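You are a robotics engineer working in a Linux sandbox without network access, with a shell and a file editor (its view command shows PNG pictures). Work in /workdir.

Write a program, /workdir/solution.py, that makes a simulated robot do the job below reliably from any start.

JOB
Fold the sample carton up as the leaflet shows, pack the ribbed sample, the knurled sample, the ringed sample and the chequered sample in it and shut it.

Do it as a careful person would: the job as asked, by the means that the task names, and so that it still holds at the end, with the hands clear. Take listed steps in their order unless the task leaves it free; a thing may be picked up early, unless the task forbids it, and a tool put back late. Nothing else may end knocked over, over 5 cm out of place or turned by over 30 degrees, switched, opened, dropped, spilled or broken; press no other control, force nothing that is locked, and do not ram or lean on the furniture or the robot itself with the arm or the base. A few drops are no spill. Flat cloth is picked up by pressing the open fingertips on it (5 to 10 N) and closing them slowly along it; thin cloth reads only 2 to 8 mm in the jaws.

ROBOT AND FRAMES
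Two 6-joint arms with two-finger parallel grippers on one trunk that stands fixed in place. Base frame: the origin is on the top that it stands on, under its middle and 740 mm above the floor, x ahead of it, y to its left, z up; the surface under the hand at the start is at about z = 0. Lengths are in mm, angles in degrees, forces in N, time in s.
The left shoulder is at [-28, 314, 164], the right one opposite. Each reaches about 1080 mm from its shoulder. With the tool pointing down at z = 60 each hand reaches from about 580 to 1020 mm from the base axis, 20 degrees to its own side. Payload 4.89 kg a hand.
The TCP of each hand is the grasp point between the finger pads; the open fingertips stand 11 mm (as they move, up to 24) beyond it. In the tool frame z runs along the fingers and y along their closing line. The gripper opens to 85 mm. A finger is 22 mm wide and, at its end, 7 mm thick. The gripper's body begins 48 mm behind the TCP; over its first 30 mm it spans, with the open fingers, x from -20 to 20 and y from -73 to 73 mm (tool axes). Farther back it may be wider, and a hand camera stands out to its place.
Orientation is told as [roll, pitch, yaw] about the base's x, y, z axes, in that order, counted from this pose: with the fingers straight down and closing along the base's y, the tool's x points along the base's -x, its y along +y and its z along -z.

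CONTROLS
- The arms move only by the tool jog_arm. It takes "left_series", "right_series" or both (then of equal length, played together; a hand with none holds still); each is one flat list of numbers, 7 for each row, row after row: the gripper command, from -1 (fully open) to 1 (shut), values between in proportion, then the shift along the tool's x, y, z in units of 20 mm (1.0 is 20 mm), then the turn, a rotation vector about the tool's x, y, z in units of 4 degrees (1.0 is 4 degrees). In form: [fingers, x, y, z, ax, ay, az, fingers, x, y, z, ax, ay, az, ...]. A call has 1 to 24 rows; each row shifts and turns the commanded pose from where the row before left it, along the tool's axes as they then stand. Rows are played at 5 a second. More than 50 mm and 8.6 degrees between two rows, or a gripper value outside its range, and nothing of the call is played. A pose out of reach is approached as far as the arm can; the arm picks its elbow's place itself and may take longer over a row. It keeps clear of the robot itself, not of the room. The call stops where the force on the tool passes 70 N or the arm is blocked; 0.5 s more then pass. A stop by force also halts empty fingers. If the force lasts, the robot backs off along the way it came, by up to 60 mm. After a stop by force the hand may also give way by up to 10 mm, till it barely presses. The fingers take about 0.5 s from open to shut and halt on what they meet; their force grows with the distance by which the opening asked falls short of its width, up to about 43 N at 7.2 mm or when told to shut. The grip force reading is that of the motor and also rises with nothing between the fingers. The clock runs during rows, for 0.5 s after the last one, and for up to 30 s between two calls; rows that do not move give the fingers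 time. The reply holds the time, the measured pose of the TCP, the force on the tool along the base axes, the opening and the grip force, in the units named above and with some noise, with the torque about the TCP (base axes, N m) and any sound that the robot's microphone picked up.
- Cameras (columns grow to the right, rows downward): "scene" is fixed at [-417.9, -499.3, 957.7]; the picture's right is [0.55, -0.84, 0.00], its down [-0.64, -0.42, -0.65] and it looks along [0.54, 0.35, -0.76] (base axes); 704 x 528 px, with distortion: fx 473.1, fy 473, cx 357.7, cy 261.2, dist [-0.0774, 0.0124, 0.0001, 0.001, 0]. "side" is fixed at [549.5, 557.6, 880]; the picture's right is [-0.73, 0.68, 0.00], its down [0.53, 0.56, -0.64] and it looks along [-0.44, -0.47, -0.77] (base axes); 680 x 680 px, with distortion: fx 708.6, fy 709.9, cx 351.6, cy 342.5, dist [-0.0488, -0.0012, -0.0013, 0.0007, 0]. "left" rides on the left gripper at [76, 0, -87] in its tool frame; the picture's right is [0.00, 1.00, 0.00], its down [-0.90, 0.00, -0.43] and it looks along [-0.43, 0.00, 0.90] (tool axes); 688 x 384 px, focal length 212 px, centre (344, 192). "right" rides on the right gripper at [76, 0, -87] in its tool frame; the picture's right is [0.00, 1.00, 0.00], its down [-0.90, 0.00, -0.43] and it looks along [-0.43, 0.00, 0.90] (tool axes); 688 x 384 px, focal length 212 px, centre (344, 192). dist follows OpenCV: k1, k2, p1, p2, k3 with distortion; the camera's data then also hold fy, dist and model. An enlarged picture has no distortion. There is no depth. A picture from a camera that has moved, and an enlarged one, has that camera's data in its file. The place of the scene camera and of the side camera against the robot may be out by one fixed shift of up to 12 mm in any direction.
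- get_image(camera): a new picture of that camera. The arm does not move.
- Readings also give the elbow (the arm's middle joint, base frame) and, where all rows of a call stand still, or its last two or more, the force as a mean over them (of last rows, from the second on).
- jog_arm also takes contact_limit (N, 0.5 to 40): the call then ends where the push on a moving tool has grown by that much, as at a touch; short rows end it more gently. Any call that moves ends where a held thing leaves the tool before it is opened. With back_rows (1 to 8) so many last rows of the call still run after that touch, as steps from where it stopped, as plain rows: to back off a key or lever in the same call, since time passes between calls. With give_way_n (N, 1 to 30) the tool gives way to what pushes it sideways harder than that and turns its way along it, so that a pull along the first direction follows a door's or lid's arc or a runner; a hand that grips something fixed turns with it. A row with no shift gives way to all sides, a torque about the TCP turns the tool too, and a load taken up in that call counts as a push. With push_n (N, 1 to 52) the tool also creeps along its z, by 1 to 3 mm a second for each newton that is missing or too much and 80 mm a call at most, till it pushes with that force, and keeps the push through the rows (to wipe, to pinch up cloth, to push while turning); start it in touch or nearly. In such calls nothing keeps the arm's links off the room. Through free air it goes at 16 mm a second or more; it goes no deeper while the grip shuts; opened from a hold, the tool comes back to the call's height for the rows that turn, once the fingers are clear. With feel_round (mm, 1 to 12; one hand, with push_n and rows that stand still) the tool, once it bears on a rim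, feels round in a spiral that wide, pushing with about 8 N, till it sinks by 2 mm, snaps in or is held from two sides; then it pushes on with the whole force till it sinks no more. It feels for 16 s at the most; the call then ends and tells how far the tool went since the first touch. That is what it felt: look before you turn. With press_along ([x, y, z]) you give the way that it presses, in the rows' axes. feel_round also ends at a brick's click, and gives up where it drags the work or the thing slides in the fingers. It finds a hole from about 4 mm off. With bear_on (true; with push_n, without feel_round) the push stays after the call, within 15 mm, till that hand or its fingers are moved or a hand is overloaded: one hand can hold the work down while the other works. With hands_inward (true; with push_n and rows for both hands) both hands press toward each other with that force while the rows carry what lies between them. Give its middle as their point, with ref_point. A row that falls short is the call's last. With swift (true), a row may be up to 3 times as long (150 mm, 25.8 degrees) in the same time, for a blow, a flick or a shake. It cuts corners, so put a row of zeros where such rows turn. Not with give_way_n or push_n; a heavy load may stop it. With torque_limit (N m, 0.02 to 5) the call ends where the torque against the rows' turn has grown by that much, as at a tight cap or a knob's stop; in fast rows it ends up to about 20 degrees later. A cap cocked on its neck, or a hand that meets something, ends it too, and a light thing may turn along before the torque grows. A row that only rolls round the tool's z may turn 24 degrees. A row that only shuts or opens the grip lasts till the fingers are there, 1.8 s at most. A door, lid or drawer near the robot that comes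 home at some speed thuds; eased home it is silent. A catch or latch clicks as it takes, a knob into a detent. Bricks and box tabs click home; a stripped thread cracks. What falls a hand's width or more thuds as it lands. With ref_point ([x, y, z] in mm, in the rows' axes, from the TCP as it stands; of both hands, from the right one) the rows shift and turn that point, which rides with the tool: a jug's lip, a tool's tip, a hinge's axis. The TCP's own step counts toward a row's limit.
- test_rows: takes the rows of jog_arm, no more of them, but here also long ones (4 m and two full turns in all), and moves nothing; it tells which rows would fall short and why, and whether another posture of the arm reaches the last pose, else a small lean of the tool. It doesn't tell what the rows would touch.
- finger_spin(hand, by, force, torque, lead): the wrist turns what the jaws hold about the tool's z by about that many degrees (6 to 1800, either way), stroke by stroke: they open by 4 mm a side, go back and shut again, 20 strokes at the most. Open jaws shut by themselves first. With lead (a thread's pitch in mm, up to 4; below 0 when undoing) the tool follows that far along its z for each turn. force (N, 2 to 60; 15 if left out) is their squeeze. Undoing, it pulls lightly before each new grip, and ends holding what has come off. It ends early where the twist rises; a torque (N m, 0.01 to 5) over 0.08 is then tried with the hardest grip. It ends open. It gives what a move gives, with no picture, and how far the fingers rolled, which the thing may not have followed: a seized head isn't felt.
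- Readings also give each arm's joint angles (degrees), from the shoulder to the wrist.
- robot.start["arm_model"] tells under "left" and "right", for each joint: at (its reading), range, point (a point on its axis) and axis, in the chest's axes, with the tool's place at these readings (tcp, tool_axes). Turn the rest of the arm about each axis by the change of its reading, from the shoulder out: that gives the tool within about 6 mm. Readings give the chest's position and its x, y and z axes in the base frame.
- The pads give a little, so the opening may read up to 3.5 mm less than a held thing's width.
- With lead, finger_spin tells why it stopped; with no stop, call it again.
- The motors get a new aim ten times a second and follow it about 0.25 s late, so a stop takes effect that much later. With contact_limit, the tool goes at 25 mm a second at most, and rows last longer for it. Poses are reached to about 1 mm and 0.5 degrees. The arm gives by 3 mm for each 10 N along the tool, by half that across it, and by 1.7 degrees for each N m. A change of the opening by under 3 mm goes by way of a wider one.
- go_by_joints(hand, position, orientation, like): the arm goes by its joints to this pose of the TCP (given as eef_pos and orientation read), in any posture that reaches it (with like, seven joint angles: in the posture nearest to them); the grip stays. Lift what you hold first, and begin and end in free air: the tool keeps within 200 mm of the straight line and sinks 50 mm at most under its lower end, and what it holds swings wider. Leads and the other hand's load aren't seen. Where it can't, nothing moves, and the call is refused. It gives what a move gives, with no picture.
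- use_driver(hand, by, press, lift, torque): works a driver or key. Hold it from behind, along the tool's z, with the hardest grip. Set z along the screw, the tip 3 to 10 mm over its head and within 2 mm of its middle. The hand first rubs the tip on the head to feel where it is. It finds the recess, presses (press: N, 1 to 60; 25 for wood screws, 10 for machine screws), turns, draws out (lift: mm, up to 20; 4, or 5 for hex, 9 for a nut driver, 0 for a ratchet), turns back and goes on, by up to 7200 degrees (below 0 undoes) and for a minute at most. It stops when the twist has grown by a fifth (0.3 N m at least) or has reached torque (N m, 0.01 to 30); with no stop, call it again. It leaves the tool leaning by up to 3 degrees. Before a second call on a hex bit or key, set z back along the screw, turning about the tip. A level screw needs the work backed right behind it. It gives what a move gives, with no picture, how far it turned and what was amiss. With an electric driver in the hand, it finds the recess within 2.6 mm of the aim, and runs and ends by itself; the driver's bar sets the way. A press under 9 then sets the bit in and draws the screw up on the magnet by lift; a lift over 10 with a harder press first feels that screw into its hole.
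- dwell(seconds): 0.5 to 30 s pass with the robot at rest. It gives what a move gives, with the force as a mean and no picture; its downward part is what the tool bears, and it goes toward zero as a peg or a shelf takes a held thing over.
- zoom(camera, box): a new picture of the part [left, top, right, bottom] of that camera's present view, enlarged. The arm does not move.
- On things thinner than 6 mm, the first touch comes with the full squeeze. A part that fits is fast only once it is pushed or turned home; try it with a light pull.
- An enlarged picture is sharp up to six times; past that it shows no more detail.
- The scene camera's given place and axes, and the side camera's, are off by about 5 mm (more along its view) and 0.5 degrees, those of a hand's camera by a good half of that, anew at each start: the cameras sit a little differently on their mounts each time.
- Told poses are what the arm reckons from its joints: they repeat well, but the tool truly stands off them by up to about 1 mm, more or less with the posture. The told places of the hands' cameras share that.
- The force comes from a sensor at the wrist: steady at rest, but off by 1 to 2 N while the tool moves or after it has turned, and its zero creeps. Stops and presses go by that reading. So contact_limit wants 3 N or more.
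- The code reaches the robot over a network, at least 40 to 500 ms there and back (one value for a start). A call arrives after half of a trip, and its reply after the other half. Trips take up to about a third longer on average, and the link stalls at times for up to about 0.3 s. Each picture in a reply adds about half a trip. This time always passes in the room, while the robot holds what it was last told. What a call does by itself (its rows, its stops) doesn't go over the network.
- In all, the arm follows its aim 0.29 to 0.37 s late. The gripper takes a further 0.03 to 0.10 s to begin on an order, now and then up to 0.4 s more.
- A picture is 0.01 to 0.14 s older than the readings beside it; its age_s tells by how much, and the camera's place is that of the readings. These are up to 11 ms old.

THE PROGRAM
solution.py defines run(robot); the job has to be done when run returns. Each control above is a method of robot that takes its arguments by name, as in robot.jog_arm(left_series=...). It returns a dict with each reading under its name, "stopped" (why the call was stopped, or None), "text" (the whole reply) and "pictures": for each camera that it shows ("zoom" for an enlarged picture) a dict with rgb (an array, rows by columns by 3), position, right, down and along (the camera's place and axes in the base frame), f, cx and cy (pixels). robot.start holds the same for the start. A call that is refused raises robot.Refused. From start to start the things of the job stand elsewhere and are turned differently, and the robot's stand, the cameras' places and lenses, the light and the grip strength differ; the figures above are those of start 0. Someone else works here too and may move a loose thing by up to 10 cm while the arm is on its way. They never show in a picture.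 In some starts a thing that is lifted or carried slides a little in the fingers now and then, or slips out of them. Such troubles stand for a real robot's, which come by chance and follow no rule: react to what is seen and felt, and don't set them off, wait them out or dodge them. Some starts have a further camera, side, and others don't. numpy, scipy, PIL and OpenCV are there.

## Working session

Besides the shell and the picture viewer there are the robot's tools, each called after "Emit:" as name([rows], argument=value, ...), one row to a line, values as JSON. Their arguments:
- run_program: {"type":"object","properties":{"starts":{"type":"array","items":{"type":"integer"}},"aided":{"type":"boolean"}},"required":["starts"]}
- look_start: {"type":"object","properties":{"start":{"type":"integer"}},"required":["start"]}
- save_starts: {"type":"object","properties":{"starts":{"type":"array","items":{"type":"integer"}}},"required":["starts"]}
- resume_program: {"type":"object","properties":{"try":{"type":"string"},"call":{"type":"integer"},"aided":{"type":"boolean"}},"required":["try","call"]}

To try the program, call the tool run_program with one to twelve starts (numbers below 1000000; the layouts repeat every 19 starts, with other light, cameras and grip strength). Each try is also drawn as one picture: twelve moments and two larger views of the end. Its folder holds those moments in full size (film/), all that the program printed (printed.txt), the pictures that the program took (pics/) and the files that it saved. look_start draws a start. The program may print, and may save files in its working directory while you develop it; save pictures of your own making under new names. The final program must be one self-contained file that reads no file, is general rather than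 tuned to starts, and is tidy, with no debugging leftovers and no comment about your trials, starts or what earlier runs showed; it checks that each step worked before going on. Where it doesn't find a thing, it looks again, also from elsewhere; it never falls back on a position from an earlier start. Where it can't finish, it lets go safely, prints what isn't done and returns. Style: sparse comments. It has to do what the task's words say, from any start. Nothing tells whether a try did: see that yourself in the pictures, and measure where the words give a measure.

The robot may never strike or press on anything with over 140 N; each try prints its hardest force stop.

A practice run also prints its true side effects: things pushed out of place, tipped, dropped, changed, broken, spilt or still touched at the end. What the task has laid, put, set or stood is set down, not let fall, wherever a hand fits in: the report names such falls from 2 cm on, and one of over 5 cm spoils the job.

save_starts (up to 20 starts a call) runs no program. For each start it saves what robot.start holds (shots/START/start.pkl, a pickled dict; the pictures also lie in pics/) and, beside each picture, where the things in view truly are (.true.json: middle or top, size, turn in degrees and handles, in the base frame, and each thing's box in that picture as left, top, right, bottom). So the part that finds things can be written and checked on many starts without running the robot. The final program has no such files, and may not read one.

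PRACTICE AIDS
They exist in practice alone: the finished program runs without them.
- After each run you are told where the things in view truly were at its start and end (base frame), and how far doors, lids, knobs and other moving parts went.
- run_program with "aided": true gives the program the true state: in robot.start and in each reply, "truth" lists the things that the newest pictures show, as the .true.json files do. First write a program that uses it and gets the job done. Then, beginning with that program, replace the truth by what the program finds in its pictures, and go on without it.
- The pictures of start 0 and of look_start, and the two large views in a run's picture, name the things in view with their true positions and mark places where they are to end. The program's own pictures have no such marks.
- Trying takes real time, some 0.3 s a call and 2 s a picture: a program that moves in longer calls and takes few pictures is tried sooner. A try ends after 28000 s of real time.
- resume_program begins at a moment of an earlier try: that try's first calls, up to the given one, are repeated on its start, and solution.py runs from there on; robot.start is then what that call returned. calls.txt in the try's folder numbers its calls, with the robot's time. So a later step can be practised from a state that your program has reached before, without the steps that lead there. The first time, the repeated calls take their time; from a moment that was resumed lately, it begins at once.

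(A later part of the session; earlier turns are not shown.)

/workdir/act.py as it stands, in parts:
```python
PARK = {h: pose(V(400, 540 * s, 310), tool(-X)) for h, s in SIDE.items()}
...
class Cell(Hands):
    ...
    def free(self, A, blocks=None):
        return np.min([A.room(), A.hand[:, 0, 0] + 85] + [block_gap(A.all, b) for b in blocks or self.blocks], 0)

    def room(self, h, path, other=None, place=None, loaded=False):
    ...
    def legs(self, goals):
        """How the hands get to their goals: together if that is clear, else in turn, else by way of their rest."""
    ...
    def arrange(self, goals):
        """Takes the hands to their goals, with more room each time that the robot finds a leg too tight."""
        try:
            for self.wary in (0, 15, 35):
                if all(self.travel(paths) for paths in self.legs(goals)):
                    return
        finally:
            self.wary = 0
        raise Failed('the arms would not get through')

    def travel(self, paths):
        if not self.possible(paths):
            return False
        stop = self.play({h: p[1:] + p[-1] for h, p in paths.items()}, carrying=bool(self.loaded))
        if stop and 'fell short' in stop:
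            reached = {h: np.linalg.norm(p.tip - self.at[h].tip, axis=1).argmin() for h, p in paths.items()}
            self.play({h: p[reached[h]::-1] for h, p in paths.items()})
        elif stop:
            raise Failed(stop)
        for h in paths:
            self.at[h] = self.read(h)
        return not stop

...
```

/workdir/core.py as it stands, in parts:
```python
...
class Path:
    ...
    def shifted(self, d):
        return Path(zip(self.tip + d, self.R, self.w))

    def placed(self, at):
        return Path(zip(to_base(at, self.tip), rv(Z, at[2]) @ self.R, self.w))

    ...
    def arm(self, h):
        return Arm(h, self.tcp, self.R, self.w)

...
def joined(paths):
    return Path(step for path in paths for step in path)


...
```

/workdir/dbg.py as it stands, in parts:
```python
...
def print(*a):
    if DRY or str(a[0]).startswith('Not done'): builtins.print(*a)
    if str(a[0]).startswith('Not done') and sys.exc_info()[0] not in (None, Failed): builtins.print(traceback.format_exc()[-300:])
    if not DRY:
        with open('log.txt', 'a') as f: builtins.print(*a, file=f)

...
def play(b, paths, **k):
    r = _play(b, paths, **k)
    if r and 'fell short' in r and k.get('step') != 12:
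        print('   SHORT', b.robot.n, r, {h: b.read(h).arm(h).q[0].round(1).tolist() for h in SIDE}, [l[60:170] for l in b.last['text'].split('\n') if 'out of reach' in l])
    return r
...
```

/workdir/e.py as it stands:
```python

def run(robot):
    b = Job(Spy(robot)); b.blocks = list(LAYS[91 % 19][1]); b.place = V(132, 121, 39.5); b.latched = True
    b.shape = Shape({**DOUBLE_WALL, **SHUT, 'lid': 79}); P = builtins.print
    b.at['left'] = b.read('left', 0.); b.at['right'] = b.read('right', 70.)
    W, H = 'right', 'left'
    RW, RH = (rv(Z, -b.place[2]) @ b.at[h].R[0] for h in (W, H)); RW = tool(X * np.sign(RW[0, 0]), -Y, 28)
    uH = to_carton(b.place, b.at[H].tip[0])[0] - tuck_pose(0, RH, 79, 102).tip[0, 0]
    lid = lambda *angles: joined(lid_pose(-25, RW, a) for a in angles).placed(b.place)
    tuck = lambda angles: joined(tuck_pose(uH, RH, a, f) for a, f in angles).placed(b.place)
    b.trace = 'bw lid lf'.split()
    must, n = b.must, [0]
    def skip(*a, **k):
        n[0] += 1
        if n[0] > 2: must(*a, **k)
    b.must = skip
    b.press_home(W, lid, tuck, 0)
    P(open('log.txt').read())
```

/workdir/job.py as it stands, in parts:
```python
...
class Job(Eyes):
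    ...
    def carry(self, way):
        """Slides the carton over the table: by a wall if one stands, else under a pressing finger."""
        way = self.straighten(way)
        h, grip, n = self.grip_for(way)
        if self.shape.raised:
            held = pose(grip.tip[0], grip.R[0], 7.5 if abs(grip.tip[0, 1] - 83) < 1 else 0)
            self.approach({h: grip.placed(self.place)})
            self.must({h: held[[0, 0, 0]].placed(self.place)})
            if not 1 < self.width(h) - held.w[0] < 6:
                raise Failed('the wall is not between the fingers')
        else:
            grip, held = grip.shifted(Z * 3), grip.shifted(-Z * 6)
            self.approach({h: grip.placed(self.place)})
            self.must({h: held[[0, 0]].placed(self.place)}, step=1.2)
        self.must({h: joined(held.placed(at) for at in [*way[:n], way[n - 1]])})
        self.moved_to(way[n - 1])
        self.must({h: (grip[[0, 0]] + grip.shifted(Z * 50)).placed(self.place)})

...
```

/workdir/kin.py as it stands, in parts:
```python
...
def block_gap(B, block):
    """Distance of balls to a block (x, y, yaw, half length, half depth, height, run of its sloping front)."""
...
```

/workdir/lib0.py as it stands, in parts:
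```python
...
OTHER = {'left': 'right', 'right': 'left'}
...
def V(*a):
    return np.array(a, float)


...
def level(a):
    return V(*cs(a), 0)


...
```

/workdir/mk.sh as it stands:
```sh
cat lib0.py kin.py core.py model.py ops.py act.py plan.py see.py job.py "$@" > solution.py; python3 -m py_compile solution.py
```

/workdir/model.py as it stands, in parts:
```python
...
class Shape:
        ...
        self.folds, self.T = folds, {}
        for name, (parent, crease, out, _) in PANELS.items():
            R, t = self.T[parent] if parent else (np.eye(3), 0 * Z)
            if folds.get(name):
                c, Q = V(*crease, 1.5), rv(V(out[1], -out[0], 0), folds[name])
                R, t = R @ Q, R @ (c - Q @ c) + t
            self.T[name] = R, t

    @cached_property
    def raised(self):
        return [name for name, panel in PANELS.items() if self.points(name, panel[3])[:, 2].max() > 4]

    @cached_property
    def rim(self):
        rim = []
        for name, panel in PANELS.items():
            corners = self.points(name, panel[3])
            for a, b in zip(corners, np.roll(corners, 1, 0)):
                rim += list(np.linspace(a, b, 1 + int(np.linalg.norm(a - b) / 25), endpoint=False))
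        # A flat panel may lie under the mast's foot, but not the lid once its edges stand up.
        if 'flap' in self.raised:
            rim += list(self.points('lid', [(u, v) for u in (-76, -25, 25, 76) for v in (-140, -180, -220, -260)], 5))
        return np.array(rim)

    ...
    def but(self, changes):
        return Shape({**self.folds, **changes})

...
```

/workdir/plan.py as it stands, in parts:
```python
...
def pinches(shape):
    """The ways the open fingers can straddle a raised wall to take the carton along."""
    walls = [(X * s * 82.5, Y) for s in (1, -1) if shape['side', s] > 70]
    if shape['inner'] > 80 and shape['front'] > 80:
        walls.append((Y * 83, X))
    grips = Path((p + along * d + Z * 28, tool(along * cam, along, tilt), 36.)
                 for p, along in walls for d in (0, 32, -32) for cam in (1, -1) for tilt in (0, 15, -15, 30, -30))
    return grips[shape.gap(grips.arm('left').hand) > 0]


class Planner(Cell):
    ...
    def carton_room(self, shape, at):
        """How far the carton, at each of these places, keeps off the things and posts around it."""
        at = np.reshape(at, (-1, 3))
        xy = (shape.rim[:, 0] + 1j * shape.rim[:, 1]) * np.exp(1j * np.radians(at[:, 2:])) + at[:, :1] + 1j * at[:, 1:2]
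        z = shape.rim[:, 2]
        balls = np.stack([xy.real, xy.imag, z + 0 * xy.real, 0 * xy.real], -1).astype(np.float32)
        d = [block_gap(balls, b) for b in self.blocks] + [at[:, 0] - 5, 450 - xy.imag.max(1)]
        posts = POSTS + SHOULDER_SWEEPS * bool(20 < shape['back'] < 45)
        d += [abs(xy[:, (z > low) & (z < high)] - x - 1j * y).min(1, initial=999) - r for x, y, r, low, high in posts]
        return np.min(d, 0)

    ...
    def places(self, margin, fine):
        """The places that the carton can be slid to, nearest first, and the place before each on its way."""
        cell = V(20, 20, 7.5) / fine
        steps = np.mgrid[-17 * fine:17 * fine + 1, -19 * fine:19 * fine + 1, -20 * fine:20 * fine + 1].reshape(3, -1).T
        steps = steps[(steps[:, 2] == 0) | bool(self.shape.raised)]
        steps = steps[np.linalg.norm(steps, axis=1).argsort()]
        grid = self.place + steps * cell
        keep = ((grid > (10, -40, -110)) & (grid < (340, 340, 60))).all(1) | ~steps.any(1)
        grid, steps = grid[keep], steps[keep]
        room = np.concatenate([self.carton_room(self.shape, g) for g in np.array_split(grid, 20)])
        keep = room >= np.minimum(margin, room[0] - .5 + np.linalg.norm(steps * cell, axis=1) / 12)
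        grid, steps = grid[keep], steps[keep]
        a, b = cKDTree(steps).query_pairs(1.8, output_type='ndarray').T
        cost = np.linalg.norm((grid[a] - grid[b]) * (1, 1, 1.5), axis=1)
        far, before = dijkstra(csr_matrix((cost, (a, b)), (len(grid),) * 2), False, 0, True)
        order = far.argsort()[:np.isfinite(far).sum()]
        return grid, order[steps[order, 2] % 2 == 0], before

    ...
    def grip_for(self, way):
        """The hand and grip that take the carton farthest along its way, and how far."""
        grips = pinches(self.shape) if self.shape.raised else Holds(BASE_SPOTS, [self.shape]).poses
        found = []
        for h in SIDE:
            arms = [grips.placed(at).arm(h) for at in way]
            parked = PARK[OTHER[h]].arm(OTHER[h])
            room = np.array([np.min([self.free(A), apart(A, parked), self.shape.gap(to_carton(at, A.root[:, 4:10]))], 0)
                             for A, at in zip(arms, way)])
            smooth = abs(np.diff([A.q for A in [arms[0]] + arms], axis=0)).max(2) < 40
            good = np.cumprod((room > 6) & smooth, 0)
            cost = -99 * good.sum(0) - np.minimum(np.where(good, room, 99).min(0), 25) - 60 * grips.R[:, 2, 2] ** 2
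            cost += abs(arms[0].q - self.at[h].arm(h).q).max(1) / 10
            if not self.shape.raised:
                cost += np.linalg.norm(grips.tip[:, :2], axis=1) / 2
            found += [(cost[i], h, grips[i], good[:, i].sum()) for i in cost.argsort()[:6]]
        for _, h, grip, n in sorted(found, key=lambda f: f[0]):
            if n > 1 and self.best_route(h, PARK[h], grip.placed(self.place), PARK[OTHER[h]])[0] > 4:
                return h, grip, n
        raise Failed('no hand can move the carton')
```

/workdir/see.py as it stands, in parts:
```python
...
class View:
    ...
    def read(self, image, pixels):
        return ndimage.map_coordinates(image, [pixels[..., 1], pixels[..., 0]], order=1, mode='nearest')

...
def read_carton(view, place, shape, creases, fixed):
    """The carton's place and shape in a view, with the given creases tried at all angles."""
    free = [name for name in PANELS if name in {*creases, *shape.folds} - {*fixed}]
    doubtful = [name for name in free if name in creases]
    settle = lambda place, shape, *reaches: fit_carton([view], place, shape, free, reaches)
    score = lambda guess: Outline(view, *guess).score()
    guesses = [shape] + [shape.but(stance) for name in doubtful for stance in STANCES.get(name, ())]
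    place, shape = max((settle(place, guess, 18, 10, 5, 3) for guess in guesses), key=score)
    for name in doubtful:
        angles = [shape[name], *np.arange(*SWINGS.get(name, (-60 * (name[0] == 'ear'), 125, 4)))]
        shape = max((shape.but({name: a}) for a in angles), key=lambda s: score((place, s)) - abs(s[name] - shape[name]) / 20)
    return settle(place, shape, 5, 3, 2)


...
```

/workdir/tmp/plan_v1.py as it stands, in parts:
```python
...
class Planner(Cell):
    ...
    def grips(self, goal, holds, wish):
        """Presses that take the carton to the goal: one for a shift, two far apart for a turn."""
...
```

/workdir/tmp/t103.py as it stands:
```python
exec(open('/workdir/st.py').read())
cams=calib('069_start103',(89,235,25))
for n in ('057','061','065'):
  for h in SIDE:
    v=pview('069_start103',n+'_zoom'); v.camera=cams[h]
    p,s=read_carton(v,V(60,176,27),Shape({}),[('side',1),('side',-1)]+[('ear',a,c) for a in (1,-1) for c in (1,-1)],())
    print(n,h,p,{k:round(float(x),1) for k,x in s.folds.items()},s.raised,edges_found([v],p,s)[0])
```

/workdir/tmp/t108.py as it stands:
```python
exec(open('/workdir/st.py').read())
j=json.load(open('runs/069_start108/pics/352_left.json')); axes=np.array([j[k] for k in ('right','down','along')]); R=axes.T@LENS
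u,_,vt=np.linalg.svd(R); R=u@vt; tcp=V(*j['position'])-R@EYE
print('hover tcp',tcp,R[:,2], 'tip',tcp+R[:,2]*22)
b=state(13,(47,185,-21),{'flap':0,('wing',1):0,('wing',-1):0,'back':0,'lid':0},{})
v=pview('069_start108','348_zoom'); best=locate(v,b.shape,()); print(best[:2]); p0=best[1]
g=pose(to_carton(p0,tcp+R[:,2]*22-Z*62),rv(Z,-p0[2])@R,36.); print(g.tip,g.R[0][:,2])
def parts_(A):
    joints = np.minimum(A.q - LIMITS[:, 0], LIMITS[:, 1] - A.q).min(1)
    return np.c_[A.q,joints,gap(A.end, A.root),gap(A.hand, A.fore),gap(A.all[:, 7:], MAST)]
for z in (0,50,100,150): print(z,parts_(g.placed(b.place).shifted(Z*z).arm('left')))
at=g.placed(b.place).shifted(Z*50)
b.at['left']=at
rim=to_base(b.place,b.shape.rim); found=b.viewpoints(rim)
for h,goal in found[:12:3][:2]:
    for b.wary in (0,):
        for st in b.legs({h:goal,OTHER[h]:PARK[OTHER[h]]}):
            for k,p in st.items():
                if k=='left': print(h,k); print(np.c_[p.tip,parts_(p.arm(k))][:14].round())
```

```bash
cd /workdir; mkdir -p bak7; cp lib0.py kin.py core.py model.py ops.py act.py plan.py see.py job.py bak7/; python3 - <<'E'
def sub(f,a,b):
    s=open(f).read(); assert s.count(a)==1,(f,a,s.count(a)); open(f,'w').write(s.replace(a,b))
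sub('model.py','''    @cached_property
    def rim(self):''','''    @cached_property
    def walls(self):
        """The middle and the direction of each wall that stands."""
        walls = [(X * s * 82.5, Y) for s in (1, -1) if self['side', s] > 70]
        return walls + [(Y * 83, X)] * bool(self['inner'] > 80 and self['front'] > 80)

    @cached_property
    def rim(self):''')
sub('plan.py','''    walls = [(X * s * 82.5, Y) for s in (1, -1) if shape['side', s] > 70]
    if shape['inner'] > 80 and shape['front'] > 80:
        walls.append((Y * 83, X))
''','')
sub('plan.py',"for p, along in walls for d","for p, along in shape.walls for d")
sub('plan.py',"bool(self.shape.raised)]","bool(self.shape.walls)]")
sub('plan.py',"pinches(self.shape) if self.shape.raised else","pinches(self.shape) if self.shape.walls else")
sub('plan.py',"            if not self.shape.raised:\n","            if not self.shape.walls:\n")
sub('job.py',"        if self.shape.raised:\n","        if self.shape.walls:\n")
sub('plan.py','''            good = np.cumprod((room > 6) & smooth, 0)
            cost = -99 * good.sum(0) - np.minimum(np.where(good, room, 99).min(0), 25) - 60 * grips.R[:, 2, 2] ** 2
''','''            # The hand lets go only where it has room to rise.
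            exits = np.array([self.free(grips.shifted(Z * 65).placed(at).arm(h)) > 9 for at in way])
            count = np.arange(1, len(way) + 1)[:, None]
            far = (np.cumprod((room > 6) & smooth, 0) * exits * count).max(0)
            cost = -99 * far - np.minimum(np.where(count <= far, room, 99).min(0), 25) - 60 * grips.R[:, 2, 2] ** 2
''')
sub('plan.py',"(cost[i], h, grips[i], good[:, i].sum())","(cost[i], h, grips[i], far[i])")
sub('plan.py',"d = [block_gap(balls, b) for b in self.blocks] + [","d = [block_gap(balls, b) / doubt for b, doubt in zip(self.blocks, (1, 1.5))] + [")
sub('see.py','''    return settle(place, shape, 5, 3, 2)
''','''    place, shape = settle(place, shape, 5, 3, 2)
    # The ears of a flat side lie flat too, though the mast may hide one.
    flat = [s for s in (1, -1) if shape['side', s] < 10]
    return place, shape.but({name: 0 for s in flat for name in (('side', s), ('ear', s, 1), ('ear', s, -1))})
''')
sub('act.py','''                if all(self.travel(paths) for paths in self.legs(goals)):
                    return
''','''                if all(self.travel(paths) for paths in self.legs(goals)):
                    return
                for h in goals:
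                    self.ease_off(h)
''')
sub('act.py','''    def travel(self, paths):''','''    def ease_off(self, h):
        """Takes an arm that is close to the robot's own body a little away from it."""
        for _ in range(3):
            at = self.at[h] = self.read(h)
            if at.arm(h).room()[0] > 14:
                return
            ways = joined(at.shifted(level(a) * 18 + Z * z) for a in range(0, 360, 30) for z in (0, 12))
            self.play({h: ways[self.room(h, ways, self.at[OTHER[h]], self.place, h == self.loaded).argmax()]})

    def travel(self, paths):''')
E
grep -n "\.raised" *.py | grep -v "^solution\|^e.py\|^vis\|^aid"; sh mk.sh dbg.py; cat >> tmp/t108.py <<'E'
b.play({'left':at}); print('own room',at.arm('left').room())
for k in range(3):
    b.at['left']=b.read('left'); b.play({'left':at.shifted(-at.R[0,:,2]*8*k)}); print('from',b.at['left'].tip,b.at['left'].arm('left').room()); b.ease_off('left'); print('  to',b.at['left'].tip,b.at['left'].arm('left').room())
b.place=p0.copy(); b.at=dict(PARK)
h,grip,n=b.grip_for(list(np.linspace(p0,V(47,185,-21),25))); print(h,grip.tip,grip.R[0][:,2],n)
E
python3 tmp/t108.py | tail -8; python3 tmp/t103.py | tail -3
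(OMP_NUM_THREADS=1 sh drys.sh "13 0 14 18 2 3 7 8 4 10" > tmp/d1.txt; OMP_NUM_THREADS=1 sh drys.sh "1 5 6 9 11 12 15 16 17" > tmp/d2.txt) > /dev/null 2>&1 &
```

```text
job.py:158:        return 3 * any(on and name not in self.shape.raised for name, on in zip(PANELS, under))
model.py:66:        if 'flap' in self.raised:
model.py:92:        for name in names or self.raised:
ops.py:128:    return BASE_SPOTS + LID_SPOTS + ([] if 'inner' in shape.raised else front)
own room [4.2]
from [[-42.3 185.9  78.7]] [4.2]
  to [[-42.3 203.9  78.7]] [18.7]
from [[-43.8 182.2  85.6]] [2.7]
  to [[-43.8 200.2  85.6]] [16.6]
from [[-45.2 178.5  92.5]] [-1.2]
  to [[-36.2 212.1  92.5]] [21.9]
left [[-82.5 -32.   28. ]] [ 0.   0.5 -0.9] 24
061 right [ 61.4 174.9  27.4] {('side', 1): 0.0, ('ear', 1, 1): 0.0, ('ear', 1, -1): 0.0, ('side', -1): 0.0, ('ear', -1, 1): 0.0, ('ear', -1, -1): 0.0} [] 0.8761764731837227
065 left [ 59.9 176.1  27.4] {('side', 1): 0.0, ('ear', 1, 1): 0.0, ('ear', 1, -1): 0.0, ('side', -1): 0.0, ('ear', -1, 1): 0.0, ('ear', -1, -1): 0.0} [] 0.9398958972661511
065 right [ 61.3 174.8  27.4] {('side', 1): 0.0, ('ear', 1, 1): 0.0, ('ear', 1, -1): 0.0, ('side', -1): 0.0, ('ear', -1, 1): 0.0, ('ear', -1, -1): 0.0} [] 0.8816808263641845
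```

```bash
cd /workdir; cat tmp/d1.txt; echo ----; cat tmp/d2.txt; ps aux | grep -c dry.py; cat mk.sh; cat drys.sh
```

```text
----
7
cat lib0.py kin.py core.py model.py ops.py act.py plan.py see.py job.py "$@" > solution.py; python3 -m py_compile solution.py
# drys.sh "layouts" [from [to]]
export OMP_NUM_THREADS=1 OPENBLAS_NUM_THREADS=1
for i in $1; do rm -f tmp/dry/$i.txt; touch tmp/dry/$i.txt; done
echo $1 | tr ' ' '\n' | timeout 575 xargs -P2 -I{} sh -c "python3 -u dry.py {} $2 $3 > tmp/dry/{}.txt 2>&1"
for i in $1; do echo "$i: carries $(grep -c 'legs [2-9]\|legs 1[0-9]' tmp/dry/$i.txt) minroom $(grep -o 'room [-0-9]*' tmp/dry/$i.txt | sort -k2 -n | head -1) $(grep -h 'again\|Not done\|Error\|END' tmp/dry/$i.txt | cut -c1-90 | uniq -c | tr -s ' ' | tr '\n' '|')"; donecat: tmp/d2.txt: No such file or directory
```

```bash
cd /workdir; ps aux | grep dry | head; ls -la tmp/dry | head -30; wc -l lib0.py kin.py core.py model.py ops.py act.py plan.py see.py job.py
```

```text
agent    18617  0.0  0.1   5260  4164 ?        S    19:25   0:00 sh drys.sh 13 0 14 18 2 3 7 8 4 10
agent    18647  0.0  0.0   7696  3304 ?        S    19:25   0:00 timeout 575 xargs -P2 -I{} sh -c python3 -u dry.py {}   > tmp/dry/{}.txt 2>&1
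agent    18648  0.0  0.0   3660  2412 ?        S    19:25   0:00 xargs -P2 -I{} sh -c python3 -u dry.py {}   > tmp/dry/{}.txt 2>&1
agent    18649  0.0  0.1   5260  4132 ?        S    19:25   0:00 sh -c python3 -u dry.py 13   > tmp/dry/13.txt 2>&1
agent    18650  0.0  0.1   5260  4156 ?        S    19:25   0:00 sh -c python3 -u dry.py 0   > tmp/dry/0.txt 2>&1
agent    18682  0.0  0.0   4320  2660 ?        S    19:26   0:00 grep dry
total 762012
drwxr-xr-x 2 agent agent    4096 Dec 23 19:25 .
drwxr-xr-x 3 agent agent    4096 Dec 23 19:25 ..
-rw-r--r-- 1 agent agent    1268 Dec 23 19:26 0.txt
-rw-r--r-- 1 agent agent 4101834 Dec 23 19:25 0_1.pkl
-rw-r--r-- 1 agent agent 4105477 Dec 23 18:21 0_10.pkl
-rw-r--r-- 1 agent agent 4103053 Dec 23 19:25 0_2.pkl
-rw-r--r-- 1 agent agent 4103115 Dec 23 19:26 0_3.pkl
-rw-r--r-- 1 agent agent 4103659 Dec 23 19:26 0_4.pkl
-rw-r--r-- 1 agent agent 4097269 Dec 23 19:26 0_5.pkl
-rw-r--r-- 1 agent agent 4104158 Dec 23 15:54 0_6.pkl
-rw-r--r-- 1 agent agent 4104661 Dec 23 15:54 0_7.pkl
-rw-r--r-- 1 agent agent 4105828 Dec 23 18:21 0_8.pkl
-rw-r--r-- 1 agent agent 4106156 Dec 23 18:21 0_9.pkl
-rw-r--r-- 1 agent agent     592 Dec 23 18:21 1.txt
-rw-r--r-- 1 agent agent       0 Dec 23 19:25 10.txt
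-rw-r--r-- 1 agent agent 4103263 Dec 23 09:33 10_1.pkl
-rw-r--r-- 1 agent agent 4105349 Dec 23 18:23 10_10.pkl
-rw-r--r-- 1 agent agent 4103436 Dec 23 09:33 10_2.pkl
-rw-r--r-- 1 agent agent 4103532 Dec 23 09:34 10_3.pkl
-rw-r--r-- 1 agent agent 4103586 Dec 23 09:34 10_4.pkl
-rw-r--r-- 1 agent agent 4103613 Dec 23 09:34 10_5.pkl
-rw-r--r-- 1 agent agent 4104027 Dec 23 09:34 10_6.pkl
-rw-r--r-- 1 agent agent 4104098 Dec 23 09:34 10_7.pkl
-rw-r--r-- 1 agent agent 4105541 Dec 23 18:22 10_8.pkl
-rw-r--r-- 1 agent agent 4106028 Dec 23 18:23 10_9.pkl
-rw-r--r-- 1 agent agent     816 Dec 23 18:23 11.txt
-rw-r--r-- 1 agent agent 4103441 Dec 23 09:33 11_1.pkl
-rw-r--r-- 1 agent agent 4105527 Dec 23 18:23 11_10.pkl
-rw-r--r-- 1 agent agent 4103614 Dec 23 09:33 11_2.pkl
   53 lib0.py
  121 kin.py
  139 core.py
  107 model.py
  212 ops.py
  187 act.py
  243 plan.py
  292 see.py
  486 job.py
 1840 total
```

```bash
cd /workdir; cat job.py
```

```text
class Eyes(Planner):
    """Keeps up with where things are."""

    def __init__(self, robot):
        super().__init__(robot)
        self.cameras = {h: Camera() for h in SIDE}
        self.creases = []
        self.latched = self.sure = self.alarmed = self.handled = False

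    def picture(self, h, points=None):
        """A picture from a hand, enlarged round the points if any are given."""
        balls = np.vstack([self.read(k).arm(k).all[0] for k in SIDE] + [MAST])
        if points is None:
            return View(self.cameras[h], self.robot.get_image(camera=h)['pictures'][h], balls)
        whole, at = self.robot.start['pictures'][h], self.read(h)
        p = (points - at.tcp[0] - at.R[0] @ EYE) @ at.R[0] @ LENS.T
        size = V(*whole['rgb'].shape[1::-1])
        p = np.clip(p[:, :2] / np.maximum(p[:, 2:], 1) * whole['f'] + (whole['cx'], whole['cy']), 0, size)
        half = size / 2 * min(1, ((np.ptp(p, axis=0) + 44) / size).max())
        middle = np.clip((p.min(0) + p.max(0)) / 2, half, size - half)
        box = np.rint(np.r_[middle - half, middle + half]).astype(int).tolist()
        return View(self.cameras[h], self.robot.zoom(camera=h, box=box)['pictures']['zoom'], balls)

    def viewpoints(self, points, hands=SIDE, turns=(0, 180), aside=0 * Z):
        """Poses from which a hand sees most of the points, the best first."""
        middle, found = (points.min(0) + points.max(0)) / 2 * (1, 1, 0) + aside, []
        shifts = [V(x, y, z) for z in (0, 70, 140) for x, y in ((0, 0), (50, 0), (-50, 0), (0, 70), (0, -70), (100, 0), (100, -110))]
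        options = [(d, turn + off, np.linalg.norm(d) / 5 + abs(off) / 2)
                   for d in shifts for turn in turns for off in (0, 22, -22, 45, -45)]
        poses = joined(view_pose(middle + Z * 330 + d, self.place[2] + turn) for d, turn, _ in options)
        for h in hands:
            A, room = poses.arm(h), self.room(h, poses, PARK[OTHER[h]], self.place)
            travel = abs(A.q - self.at[h].arm(h).q).max(1)
            for i in np.flatnonzero(room > 14):
                eye = poses.tcp[i] + poses.R[i] @ EYE
                p = (points - eye) @ poses.R[i] @ LENS.T
                seen = (abs(p[:, :2]) < p[:, 2:] * (1.5, .85)).all(1) & ~behind_balls(eye, points, np.vstack([A.all[i], MAST]))
                found.append((options[i][2] + travel[i] / 10 - min(room[i], 35) / 2 - 300 * seen.mean(), h, poses[i]))
        return [f[1:] for f in sorted(found, key=lambda f: f[0])]

    def go_look(self, points, **options):
        """Takes a hand to the best viewpoint that it can get to; tells which hand."""
        found = self.viewpoints(points, **options)
        for h, goal in found[:12:3] + found[12::1 + len(found) // 9]:
            try:
                self.arrange({h: goal, OTHER[h]: PARK[OTHER[h]]})
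                return h
            except Failed:
                self.retreat()
        raise Failed('no hand gets to a place to look from')

    def overview(self, shift):
        views = []
        for x, high in ((420, 600), (150, 520)):
            with suppress(Failed):
                self.arrange({h: view_pose(V(x, 230 * s - 30, high) + shift, 180) for h, s in SIDE.items()})
            views += [self.picture(h) for h in SIDE]
        return views

    def survey(self):
        """Finds the things from high up, and learns the cameras' errors from the flat blank."""
        self.blocks, views = [UNEXPLORED], []
        self.must({h: at.shifted(Z * max(0, 345 - at.tip[0, 2])) for h, at in self.at.items()})
        for shift in OVERVIEWS:
            views += self.overview(shift)
            for camera in self.cameras.values():
                camera.table = np.median(np.vstack([v.colours(TABLE) for v in views if v.camera is camera]), 0)
            if self.place is None and self.find_leaflet(views):
                self.place = hunt(views, 'card', BLANK_RIM, V(210, 50, 0), (240, 400), 180, 16, 2)
                if self.place is not None:
                    self.calibrate()
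                    self.find_leaflet(views)
            if self.place is not None and self.take_stock(views):
                return self.look()
        raise Failed('the blank, the leaflet and the four samples are not all to be seen')

    def find_leaflet(self, views):
        leaflet = hunt(views, 'paper', LEAFLET_RIM, V(400, 0, -90), (200, 400), 90, 20, 3)
        if leaflet is not None:
            self.blocks[0] = *leaflet, 210, 96.5, 270, 146
        return leaflet is not None

    def take_stock(self, views):
        coloured = [hunt(views, name, sample_rim(7), V(250, -100, 0), (300, 500), 45, 12, 3) for name in SAMPLES[:3]]
        coloured = [at for at in coloured if at is not None]
        board = hunt(views, 'board', BOARD_RIM, np.median(coloured, 0), (130, 130), 90, 9, 3) if coloured else None
        if board is None:
            return False
        self.blocks[1:] = [(*board, 158, 45, 25, 0)]
        return all([self.find_sample(views, name, board, 220) for name in SAMPLES])

    def calibrate(self):
        for _ in range(3):
            views = []
            for h, turns in ((h, turns) for h in SIDE for turns in ((0,), (90, 270), (180,))):
                rim = to_base(self.place, self.shape.rim)
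                with suppress(Failed):
                    view = self.picture(self.go_look(rim, hands=[h], turns=turns), rim)
                    place, _ = fit_carton([view], self.place, self.shape, [], (24, 12, 6, 3))
                    if edges_found([view], place, self.shape, 5)[0] > .7 and abs(place - self.place).max() < 20:
                        views.append(view)
                    elif self.look() and abs(place - self.place).max() > 20:
                        views = []
            self.place, _ = fit_carton(views, self.place, self.shape, [], (20, 10, 6, 4, 3, 2, 2), [*self.cameras.values()])
            if all(edges_found([v], self.place, self.shape)[0] > .8 for v in views) and len({v.camera for v in views}) == 2:
                return
            self.look()

    def moved_to(self, place):
        self.samples, self.place = self.samples_with(place), place

    def measure(self, view, place):
        """Fits the carton to a view from a guess of its place; tells the share of its edges that is found."""
        place, shape = read_carton(view, place, self.shape, self.creases, DOUBLE_WALL if self.latched else ())
        found, tried = edges_found([view], place, shape)
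        return found * min(1, tried / 130), place, shape

    def look(self):
        """Looks down on the carton and measures its place and creases; seeks it if it is not where it was."""
        for attempt, aside in enumerate((0 * Z, 0 * Z, V(70, 60, 40), V(60, -90, 70), V(-40, 90, 110))):
            rim = to_base(self.place, self.shape.rim)
            h = self.go_look(rim, aside=aside)
            view = self.picture(h, rim)
            found, place, shape = self.measure(view, self.place)
            if found > .82 - .05 * attempt:
                self.sure = abs(place - self.place).max() < 3
                self.moved_to(place)
                self.shape = shape
                return view
            wide = [self.picture(h)] + (self.overview(OVERVIEWS[attempt - 1]) if attempt > 1 else [])
            guess = hunt(wide, 'card', silhouette(wide[0], self.place, self.shape), self.place, (140, 140), 50, 12, 3)
            if guess is not None:
                better, place, shape = self.measure(wide[0], guess)
                if better > found:
                    self.moved_to(place)
                    self.shape = shape
        raise Failed('the carton cannot be made out')

    def lid_is_flush(self):
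        """Looks at the lowered lid slantwise, since a gap does not show from above."""
        rim = to_base(self.place, self.shape.rim)
        for way in (X, -X, -Y):
            with suppress(Failed):
                view = self.picture(self.go_look(rim, turns=(0, 90, 180, 270), aside=self.ahead(way) * 200 - Z * 70), rim)
                fits = [fit_carton([view], self.place, self.shape.but({**SHUT, 'lid': a}), [], (18, 10, 5, 3)) for a in (93, 86, 79, 70)]
                place, self.shape = max(fits, key=lambda fit: Outline(view, *fit).score(inner=0))
                self.moved_to(place)
                return self.shape['lid'] > 90
        raise Failed('the lid cannot be seen from the side')

    def floor_at(self, at):
        if block_gap(V(*at[:2], 0, 0)[None], self.blocks[1]) < 0:
            return 7
        uv = to_carton(self.place, V(*at[:2], 0))[:2] if self.place is not None else V(999, 999)
        under = (uv @ BOUNDS[:, :2] + BOUNDS[:, 2]).max(1) < 0
        return 3 * any(on and name not in self.shape.raised for name, on in zip(PANELS, under))

    def find_sample(self, views, name, near, span):
        """Notes where the sample stands, if the views show it within span of near."""
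        at = hunt(views, name, sample_rim(self.floor_at(near)), near[:3], (span, span), 45, 8, 2)
        if at is not None:
            at = hunt(views, name, sample_rim(self.floor_at(at)), at, (10, 10), 8, 4, .5)
        if at is not None:
            self.samples[name] = V(*at, self.floor_at(at))
        return at is not None

    def seek_sample(self, name):
        """Looks for a sample that is not where it was: from above, then slantwise from all round."""
        last = self.samples[name]
        around = V(*last[:2], 10) + np.mgrid[-110:111:55, -110:111:55, 0:1].reshape(3, -1).T
        for aside in (0 * Z, *(level(a) * 190 for a in (-90, 0, -45, 90, -135, 45))):
            with suppress(Failed):
                views = [self.picture(self.go_look(around, turns=(0, 90, 180, 270), aside=aside))]
                if self.find_sample(views, name, last, 170):
                    return self.find_board(views)
        for shift in OVERVIEWS:
            if self.find_sample(self.overview(shift), name, V(250, 0, 0), 480):
                return
        raise Failed('the %s sample is nowhere to be seen' % name)

    def find_board(self, views):
        board = hunt(views, 'board', BOARD_RIM, V(*self.blocks[1][:3]), (120, 120), 30, 9, 3)
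        if board is not None and abs(np.cross(level(board[2]), board - self.blocks[1][:3])[2]) > 12:
            self.blocks[1] = (*board, *self.blocks[1][3:])


class Job(Eyes):
    def approach(self, goals):
        """Brings the hands over their goals, and down if the carton is still where it was seen."""
        self.arrange({**PARK, **{h: g.shifted(Z * 62) for h, g in goals.items()}})
        self.confirm(goals)
        self.lower(goals)

    def confirm(self, hands):
        # After an alarm that a fresh look did not bear out, the look counts.
        alarm = carton_moved([self.picture(h) for h in hands], self.place, self.shape)
        self.alarmed = alarm and not (self.alarmed and self.sure)
        if self.alarmed:
            raise Failed('the carton is not where it was')

    def carry(self, way):
        """Slides the carton over the table: by a wall if one stands, else under a pressing finger."""
        way = self.straighten(way)
        h, grip, n = self.grip_for(way)
        if self.shape.walls:
            held = pose(grip.tip[0], grip.R[0], 7.5 if abs(grip.tip[0, 1] - 83) < 1 else 0)
            self.approach({h: grip.placed(self.place)})
            self.must({h: held[[0, 0, 0]].placed(self.place)})
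            if not 1 < self.width(h) - held.w[0] < 6:
                raise Failed('the wall is not between the fingers')
        else:
            grip, held = grip.shifted(Z * 3), grip.shifted(-Z * 6)
            self.approach({h: grip.placed(self.place)})
            self.must({h: held[[0, 0]].placed(self.place)}, step=1.2)
        self.must({h: joined(held.placed(at) for at in [*way[:n], way[n - 1]])})
        self.moved_to(way[n - 1])
        self.must({h: (grip[[0, 0]] + grip.shifted(Z * 50)).placed(self.place)})

    def position(self, tasks, fit):
        """Moves the carton till one of the tasks can be done; tells how."""
        for moves in range(8):
            how, route = self.plan(tasks, fit, moves)
            if len(route) == 1:
                return how
            self.carry(route)
            self.look()
        raise Failed('the carton cannot be brought into reach')

    def prepare(self, tasks):
        """Places the carton, holds it down and brings the other hand to the start of one of the tasks."""
        task, W, way, hold, _ = self.position(tasks, self.fit)
        self.tried[way['name'], W] += 1
        path, hold = way['path'].placed(self.place), hold.placed(self.place)
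        self.approach({W: path[0], OTHER[W]: hold.shifted(Z * 2.5)})
        if not self.possible({W: path}):
            self.tried[way['name'], W] += 1
            raise Failed('the fold is out of reach')
        self.hold(OTHER[W], 40 if hold.tip[0, 2] < 30 else 20)
        return task, W, way

    def ahead(self, d):
        return rv(Z, self.place[2]) @ d

    def fold_panel(self, task, W, way):
        out, args = self.ahead(PANELS[task.name][2]), way['args']
        fold = fold_path(*args, way['top']).placed(self.place)
        if self.shape[task.name] < 25:
            d, over = self.bear(W, pry_path(*args).placed(self.place)[0], out, 17)
            self.must({W: pry_path(*args, over).placed(self.place).shifted(d)})
            fold = fold.shifted(d)
        self.must({W: fold + fold[[-1, -1]]})
        # A crease that is held bent springs back less; the flap is to stay springy.
        self.dwell(.5 if task.name == 'flap' else 9)
        self.must({W: fold[[-3, -5, -7, -8, -9]] + fold[-9].shifted(out * 6 + Z * 50)})

    def fold_ear(self, task, W, way):
        self.must({W: way['path'][1:].placed(self.place)})

    def stand_front(self, task, W, way):
        u, R = way['args']
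        args = V(u, 141.7, 1.5), Y, 3.8 + front_edge(u), R
        d, over = self.bear(W, pry_path(*args).placed(self.place)[0], self.ahead(Y), 16)
        stand = stand_path(u, R)
        self.must({W: (pry_path(*args, over, 45) + stand[0].shifted(Z * 3) + stand).placed(self.place).shifted(d)})

    def roll_front(self, task, W, way):
        """Rolls the front wall over the ears; the other hand then presses on its top till both tabs click home."""
        H, roll = OTHER[W], way['path'].placed(self.place)
        if self.shape['front'] < 75:
            self.clicks = 0
        self.must({W: roll[1:]})
        self.shape = self.shape.but(DOUBLE_WALL)
        self.release()
        presses, used = [task.then[k].placed(self.place) for k in self.follow(task, way, W, self.place)[1][:40]], []
        for press in presses:
            fresh = all(abs(press.R - p.R).max() > .1 or abs(press.tip - p.tip).max() > 40 for p in used)
            if fresh and self.clicks < 2 and len(used) < 5:
                used.append(press)
                with suppress(Failed):
                    self.arrange({H: press})
                    self.press_wall(W, press)
        self.grip(W, 34)
        self.must({W: self.at[W].shifted(-self.at[W].R[0, :, 2] * 60)})
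        self.holder = H
        if self.clicks < 2:
            raise Failed('the tabs do not click home')
        self.latched = True

    def press_wall(self, W, press):
        """Presses the wall down in a tight pinch, which lines the tabs up, then in a loose one, which lets it settle."""
        H = OTHER[W]
        idle = self.force(H)[2]
        for w in (8.5, 14):
            self.grip(W, w)
            for dz in range(9, 34, 3):
                stop = self.play({H: press.shifted(-Z * dz)[[0, 0]]}, step=1.5)
                if stop or self.force(H)[2] - idle > (24 if self.clicks >= 2 else 40):
                    break
            self.play({H: press.shifted(-Z * 3)})
            self.grip(W, 8.5)
            if stop:
                return

    def raise_lid(self, task, W, way):
        path = way['path'].placed(self.place)
        self.must({W: path[[1, 1, 1]]}, step=20)
        self.must({W: path[2:5]})
        if self.width(W) < 1:
            raise Failed('the wing is not between the fingers')
        self.must({W: path[5:26]})
        self.dwell(8)
        self.must({W: path[26:]})

    def shut_lid(self, task, W, way):
        """One hand brings the lid down, wings inside; the other lets go of the front wall and tucks the flap in."""
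        H, idle = OTHER[W], self.force(W)[2]
        lid = lambda *angles: joined(lid_pose(*way['args'], a) for a in angles).placed(self.place)
        self.must({W: way['path'][1:].placed(self.place)})
        self.release()
        self.shape = task.shapes[-1]
        k = self.follow(task, way, W, self.place)[1][0]
        tuck = lambda angles: joined(tuck_pose(*task.then_args[k], a, f) for a, f in angles).placed(self.place)
        self.arrange({H: task.then[k][0].placed(self.place)})
        self.must({W: (self.at[W] + lid(68)).dense(3, 2) + lid(68)})
        self.must({H: tuck([(68, 25)]).shifted(Z * 8) + tuck((68, f) for f in (25, 40, 50, 58, 66, 74, 74, 82, 90, 96, 102, 104))})
        self.press_home(W, lid, tuck, idle)

    def press_home(self, W, lid, tuck, idle):
        """A flap that catches on top of the front wall is felt to prop the lid up, and is tucked deeper."""
        H = OTHER[W]
        strokes = [[(70, 108), (72, 112), (74, 114), (76, 114), (78, 114), (79, 114), (79, 114)]]
        strokes += [[(77, 65), (77, 85), (77, 100), (77, 112), (77, f), (78, f), (79, f), (79, f)] for f in (122, 132)]
        for stroke in strokes:
            self.must({W: lid(*(a for a, _ in stroke)), H: tuck(stroke)})
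            self.must({H: self.at[H].shifted(self.ahead(Y * 25 + Z * 6))}, step=7)
            self.must({W: lid(82, 85, 85)})
            if self.force(W)[2] - idle < 11:
                self.must({W: lid(88, 90, 92, 92)})
                break
        at = self.at[W]
        self.must({W: at.shifted(self.ahead(-Y * 6)) + at.shifted(-at.R[0, :, 2] * 70)}, step=10)

    def recover(self, why):
        print('Trying again:', why)
        self.setbacks += 1
        self.retreat()

    def attempt(self, creases, make_task, act, after):
        """Works at the handiest of the creases and looks at what has come of it."""
        try:
            task, W, way = self.prepare([make_task(self.shape, name) for name in creases])
            act(task, W, way)
            self.release()
            self.shape, self.setbacks = self.shape.but(after(task.name)), 0
        except Failed as why:
            self.recover(why)
        self.look()

    def fold(self, least, creases, make_task, act, after):
        """Works at the creases till each is seen to stand at the least angle or more."""
        self.setbacks, self.creases = 0, [name for crease in creases for name in after(crease)]
        for left in range(4 + 2 * len(creases), -1, -1):
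            todo = [name for name in creases if self.shape[name] < least]
            if not todo:
                return
            if left:
                self.attempt(todo, make_task, act, after)
        raise Failed('the card does not stay folded')

    def double_wall(self):
        """A wall that stands though its tabs were not heard is pressed once more."""
        rolling = ['front'], roll_task, self.roll_front, lambda _: DOUBLE_WALL
        self.fold(82, *rolling)
        if not self.latched:
            self.attempt(*rolling)
            self.fold(82, *rolling)
        self.shape, self.latched = self.shape.but(DOUBLE_WALL), True

    def inside(self, name):
        """How far the sample in the carton keeps off where the wings and the flap come down; None if it is not in it."""
        x, y, yaw, _ = self.samples[name]
        u, v, _ = to_carton(self.place, to_base((x, y, yaw), sample_rim(0)[:, 0])).T
        if max(abs(u).max(), abs(v).max()) < 90:
            return min(72 - abs(u).max(), 73 - v.max())

    def holding(self, h):
        if not 40 < self.width(h) < 50:
            raise Failed('the sample is not between the fingers')

    def free_slots(self, name):
        others = [to_carton(self.place, V(*at[:2], 0)) for other, at in self.samples.items() if other != name]
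        free = [all(abs(p - q)[:2].max() > 44 for q in others) for p, _ in SLOTS]
        # The fingers at a side slot reach over the next end slot, so the side slots are filled first.
        slots = [slot for k, slot in enumerate(SLOTS) if free[k] and (k < 2 or not free[k - 2])]
        if not slots:
            raise Failed('there is no free place in the carton')
        return slots

    def pack_sample(self, name):
        task, h, i, j = self.position([Packing(name, self.samples[name][3], self.shape, self.free_slots(name))], self.fit_sample)
        self.tried[name, h, i] += 1
        seen, grip, put = self.samples[name], task.grips[i].opened(64), task.puts[j].placed(self.place).opened(36)
        self.arrange({**PARK, h: grip.placed(seen).shifted(Z * 62)})
        views = [self.picture(h)]
        if not self.find_sample(views, name, seen, 130):
            self.seek_sample(name)
        if abs(self.samples[name] - seen).max() > 12 or abs(self.samples[name] - seen)[3] > 0:
            self.find_board(views)
            raise Failed('the sample is not where it was')
        self.lower({h: grip.placed(self.samples[name])})
        self.grip(h, 36)
        self.holding(h)
        self.loaded, self.picked, self.handled = h, self.at[h], True
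        self.must({h: self.at[h].shifted(Z * 20)}, step=10, carrying=True)
        self.arrange({h: put.shifted(Z * 75)})
        self.holding(h)
        self.confirm([h])
        self.must({h: put.shifted(Z * 30)}, step=22, carrying=True)
        self.set_down()

    def pack(self):
        """Puts each sample into a slot; one that ends up in the lid's way is set again."""
        self.setbacks, self.creases = 0, []
        for _ in range(16):
            room = {name: self.inside(name) for name in SAMPLES}
            todo = [name for name in SAMPLES if room[name] is not None and room[name] < 0 and self.tried[name] < 2]
            todo += sorted((name for name in SAMPLES if room[name] is None), key=lambda name: self.tried[name] // 2)
            if not todo:
                return
            self.handled = False
            try:
                self.pack_sample(todo[0])
                self.setbacks = 0
            except Failed as why:
                self.recover(why)
                self.tried[todo[0]] += 1
            view = self.look()
            for name in SAMPLES:
                if not self.find_sample([view], name, self.place, 64) and name == todo[0] and self.handled:
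                    self.seek_sample(name)
        raise Failed('not all samples are in the carton')

    def shut(self):
        """Shuts the lid till it is seen to lie flush; one that has sunk too far back is first raised again."""
        self.setbacks, self.creases = 0, ['back', 'lid', 'flap']
        for _ in range(6):
            if lid_slope(self.shape) < 24 and self.tried['lift'] < 2:
                self.tried['lift'] += 1
                self.attempt(['back'], partial(lift_task, spots=WALL_SPOTS), self.raise_lid, lambda _: RESTING)
                continue
            self.attempt(['lid'], shut_task, self.shut_lid, lambda _: SHUT)
            if self.shape['back'] + self.shape['lid'] > 155 and self.lid_is_flush():
                return
        raise Failed('the lid does not stay down')

    def steps(self):
        sides, wings = ([(name, s) for s in (1, -1)] for name in ('side', 'wing'))
        ears = [('ear', s, t) for s in (1, -1) for t in (1, -1)]
        side_up = lambda name: {name: 87, ('ear', name[1], 1): -13, ('ear', name[1], -1): -13}
        front_up = lambda _: {'front': 16, 'top': 7, 'inner': 7}
        return {
            'find the carton and the samples': self.survey,
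            'fold up the sides': lambda: self.fold(80, sides, side_task, self.fold_panel, side_up),
            'turn in the ears': lambda: self.fold(68, ears, ear_task, self.fold_ear, lambda name: {name: 83}),
            'raise the front wall': lambda: self.fold(10, ['front'], stand_task, self.stand_front, front_up),
            'roll the front wall over': self.double_wall,
            'crease the flap': lambda: self.fold(42, ['flap'], flap_task, self.fold_panel, lambda name: {name: 53}),
            'crease the wings': lambda: self.fold(86, wings, wing_task, self.fold_panel, lambda name: {name: 93}),
            'raise the back wall': lambda: self.fold(27, ['back'], lift_task, self.raise_lid, lambda _: RESTING),
            'pack the samples': self.pack,
            'shut the lid': self.shut}


def run(robot):
    job = Job(robot)
    steps = job.steps()
    try:
        for title in list(steps):
            steps[title]()
            del steps[title]
    except Exception as why:
        print('Not done: %s. Reason: %s.' % ('; '.join(steps), why))
        with suppress(Failed, robot.Refused):
            job.retreat()
```

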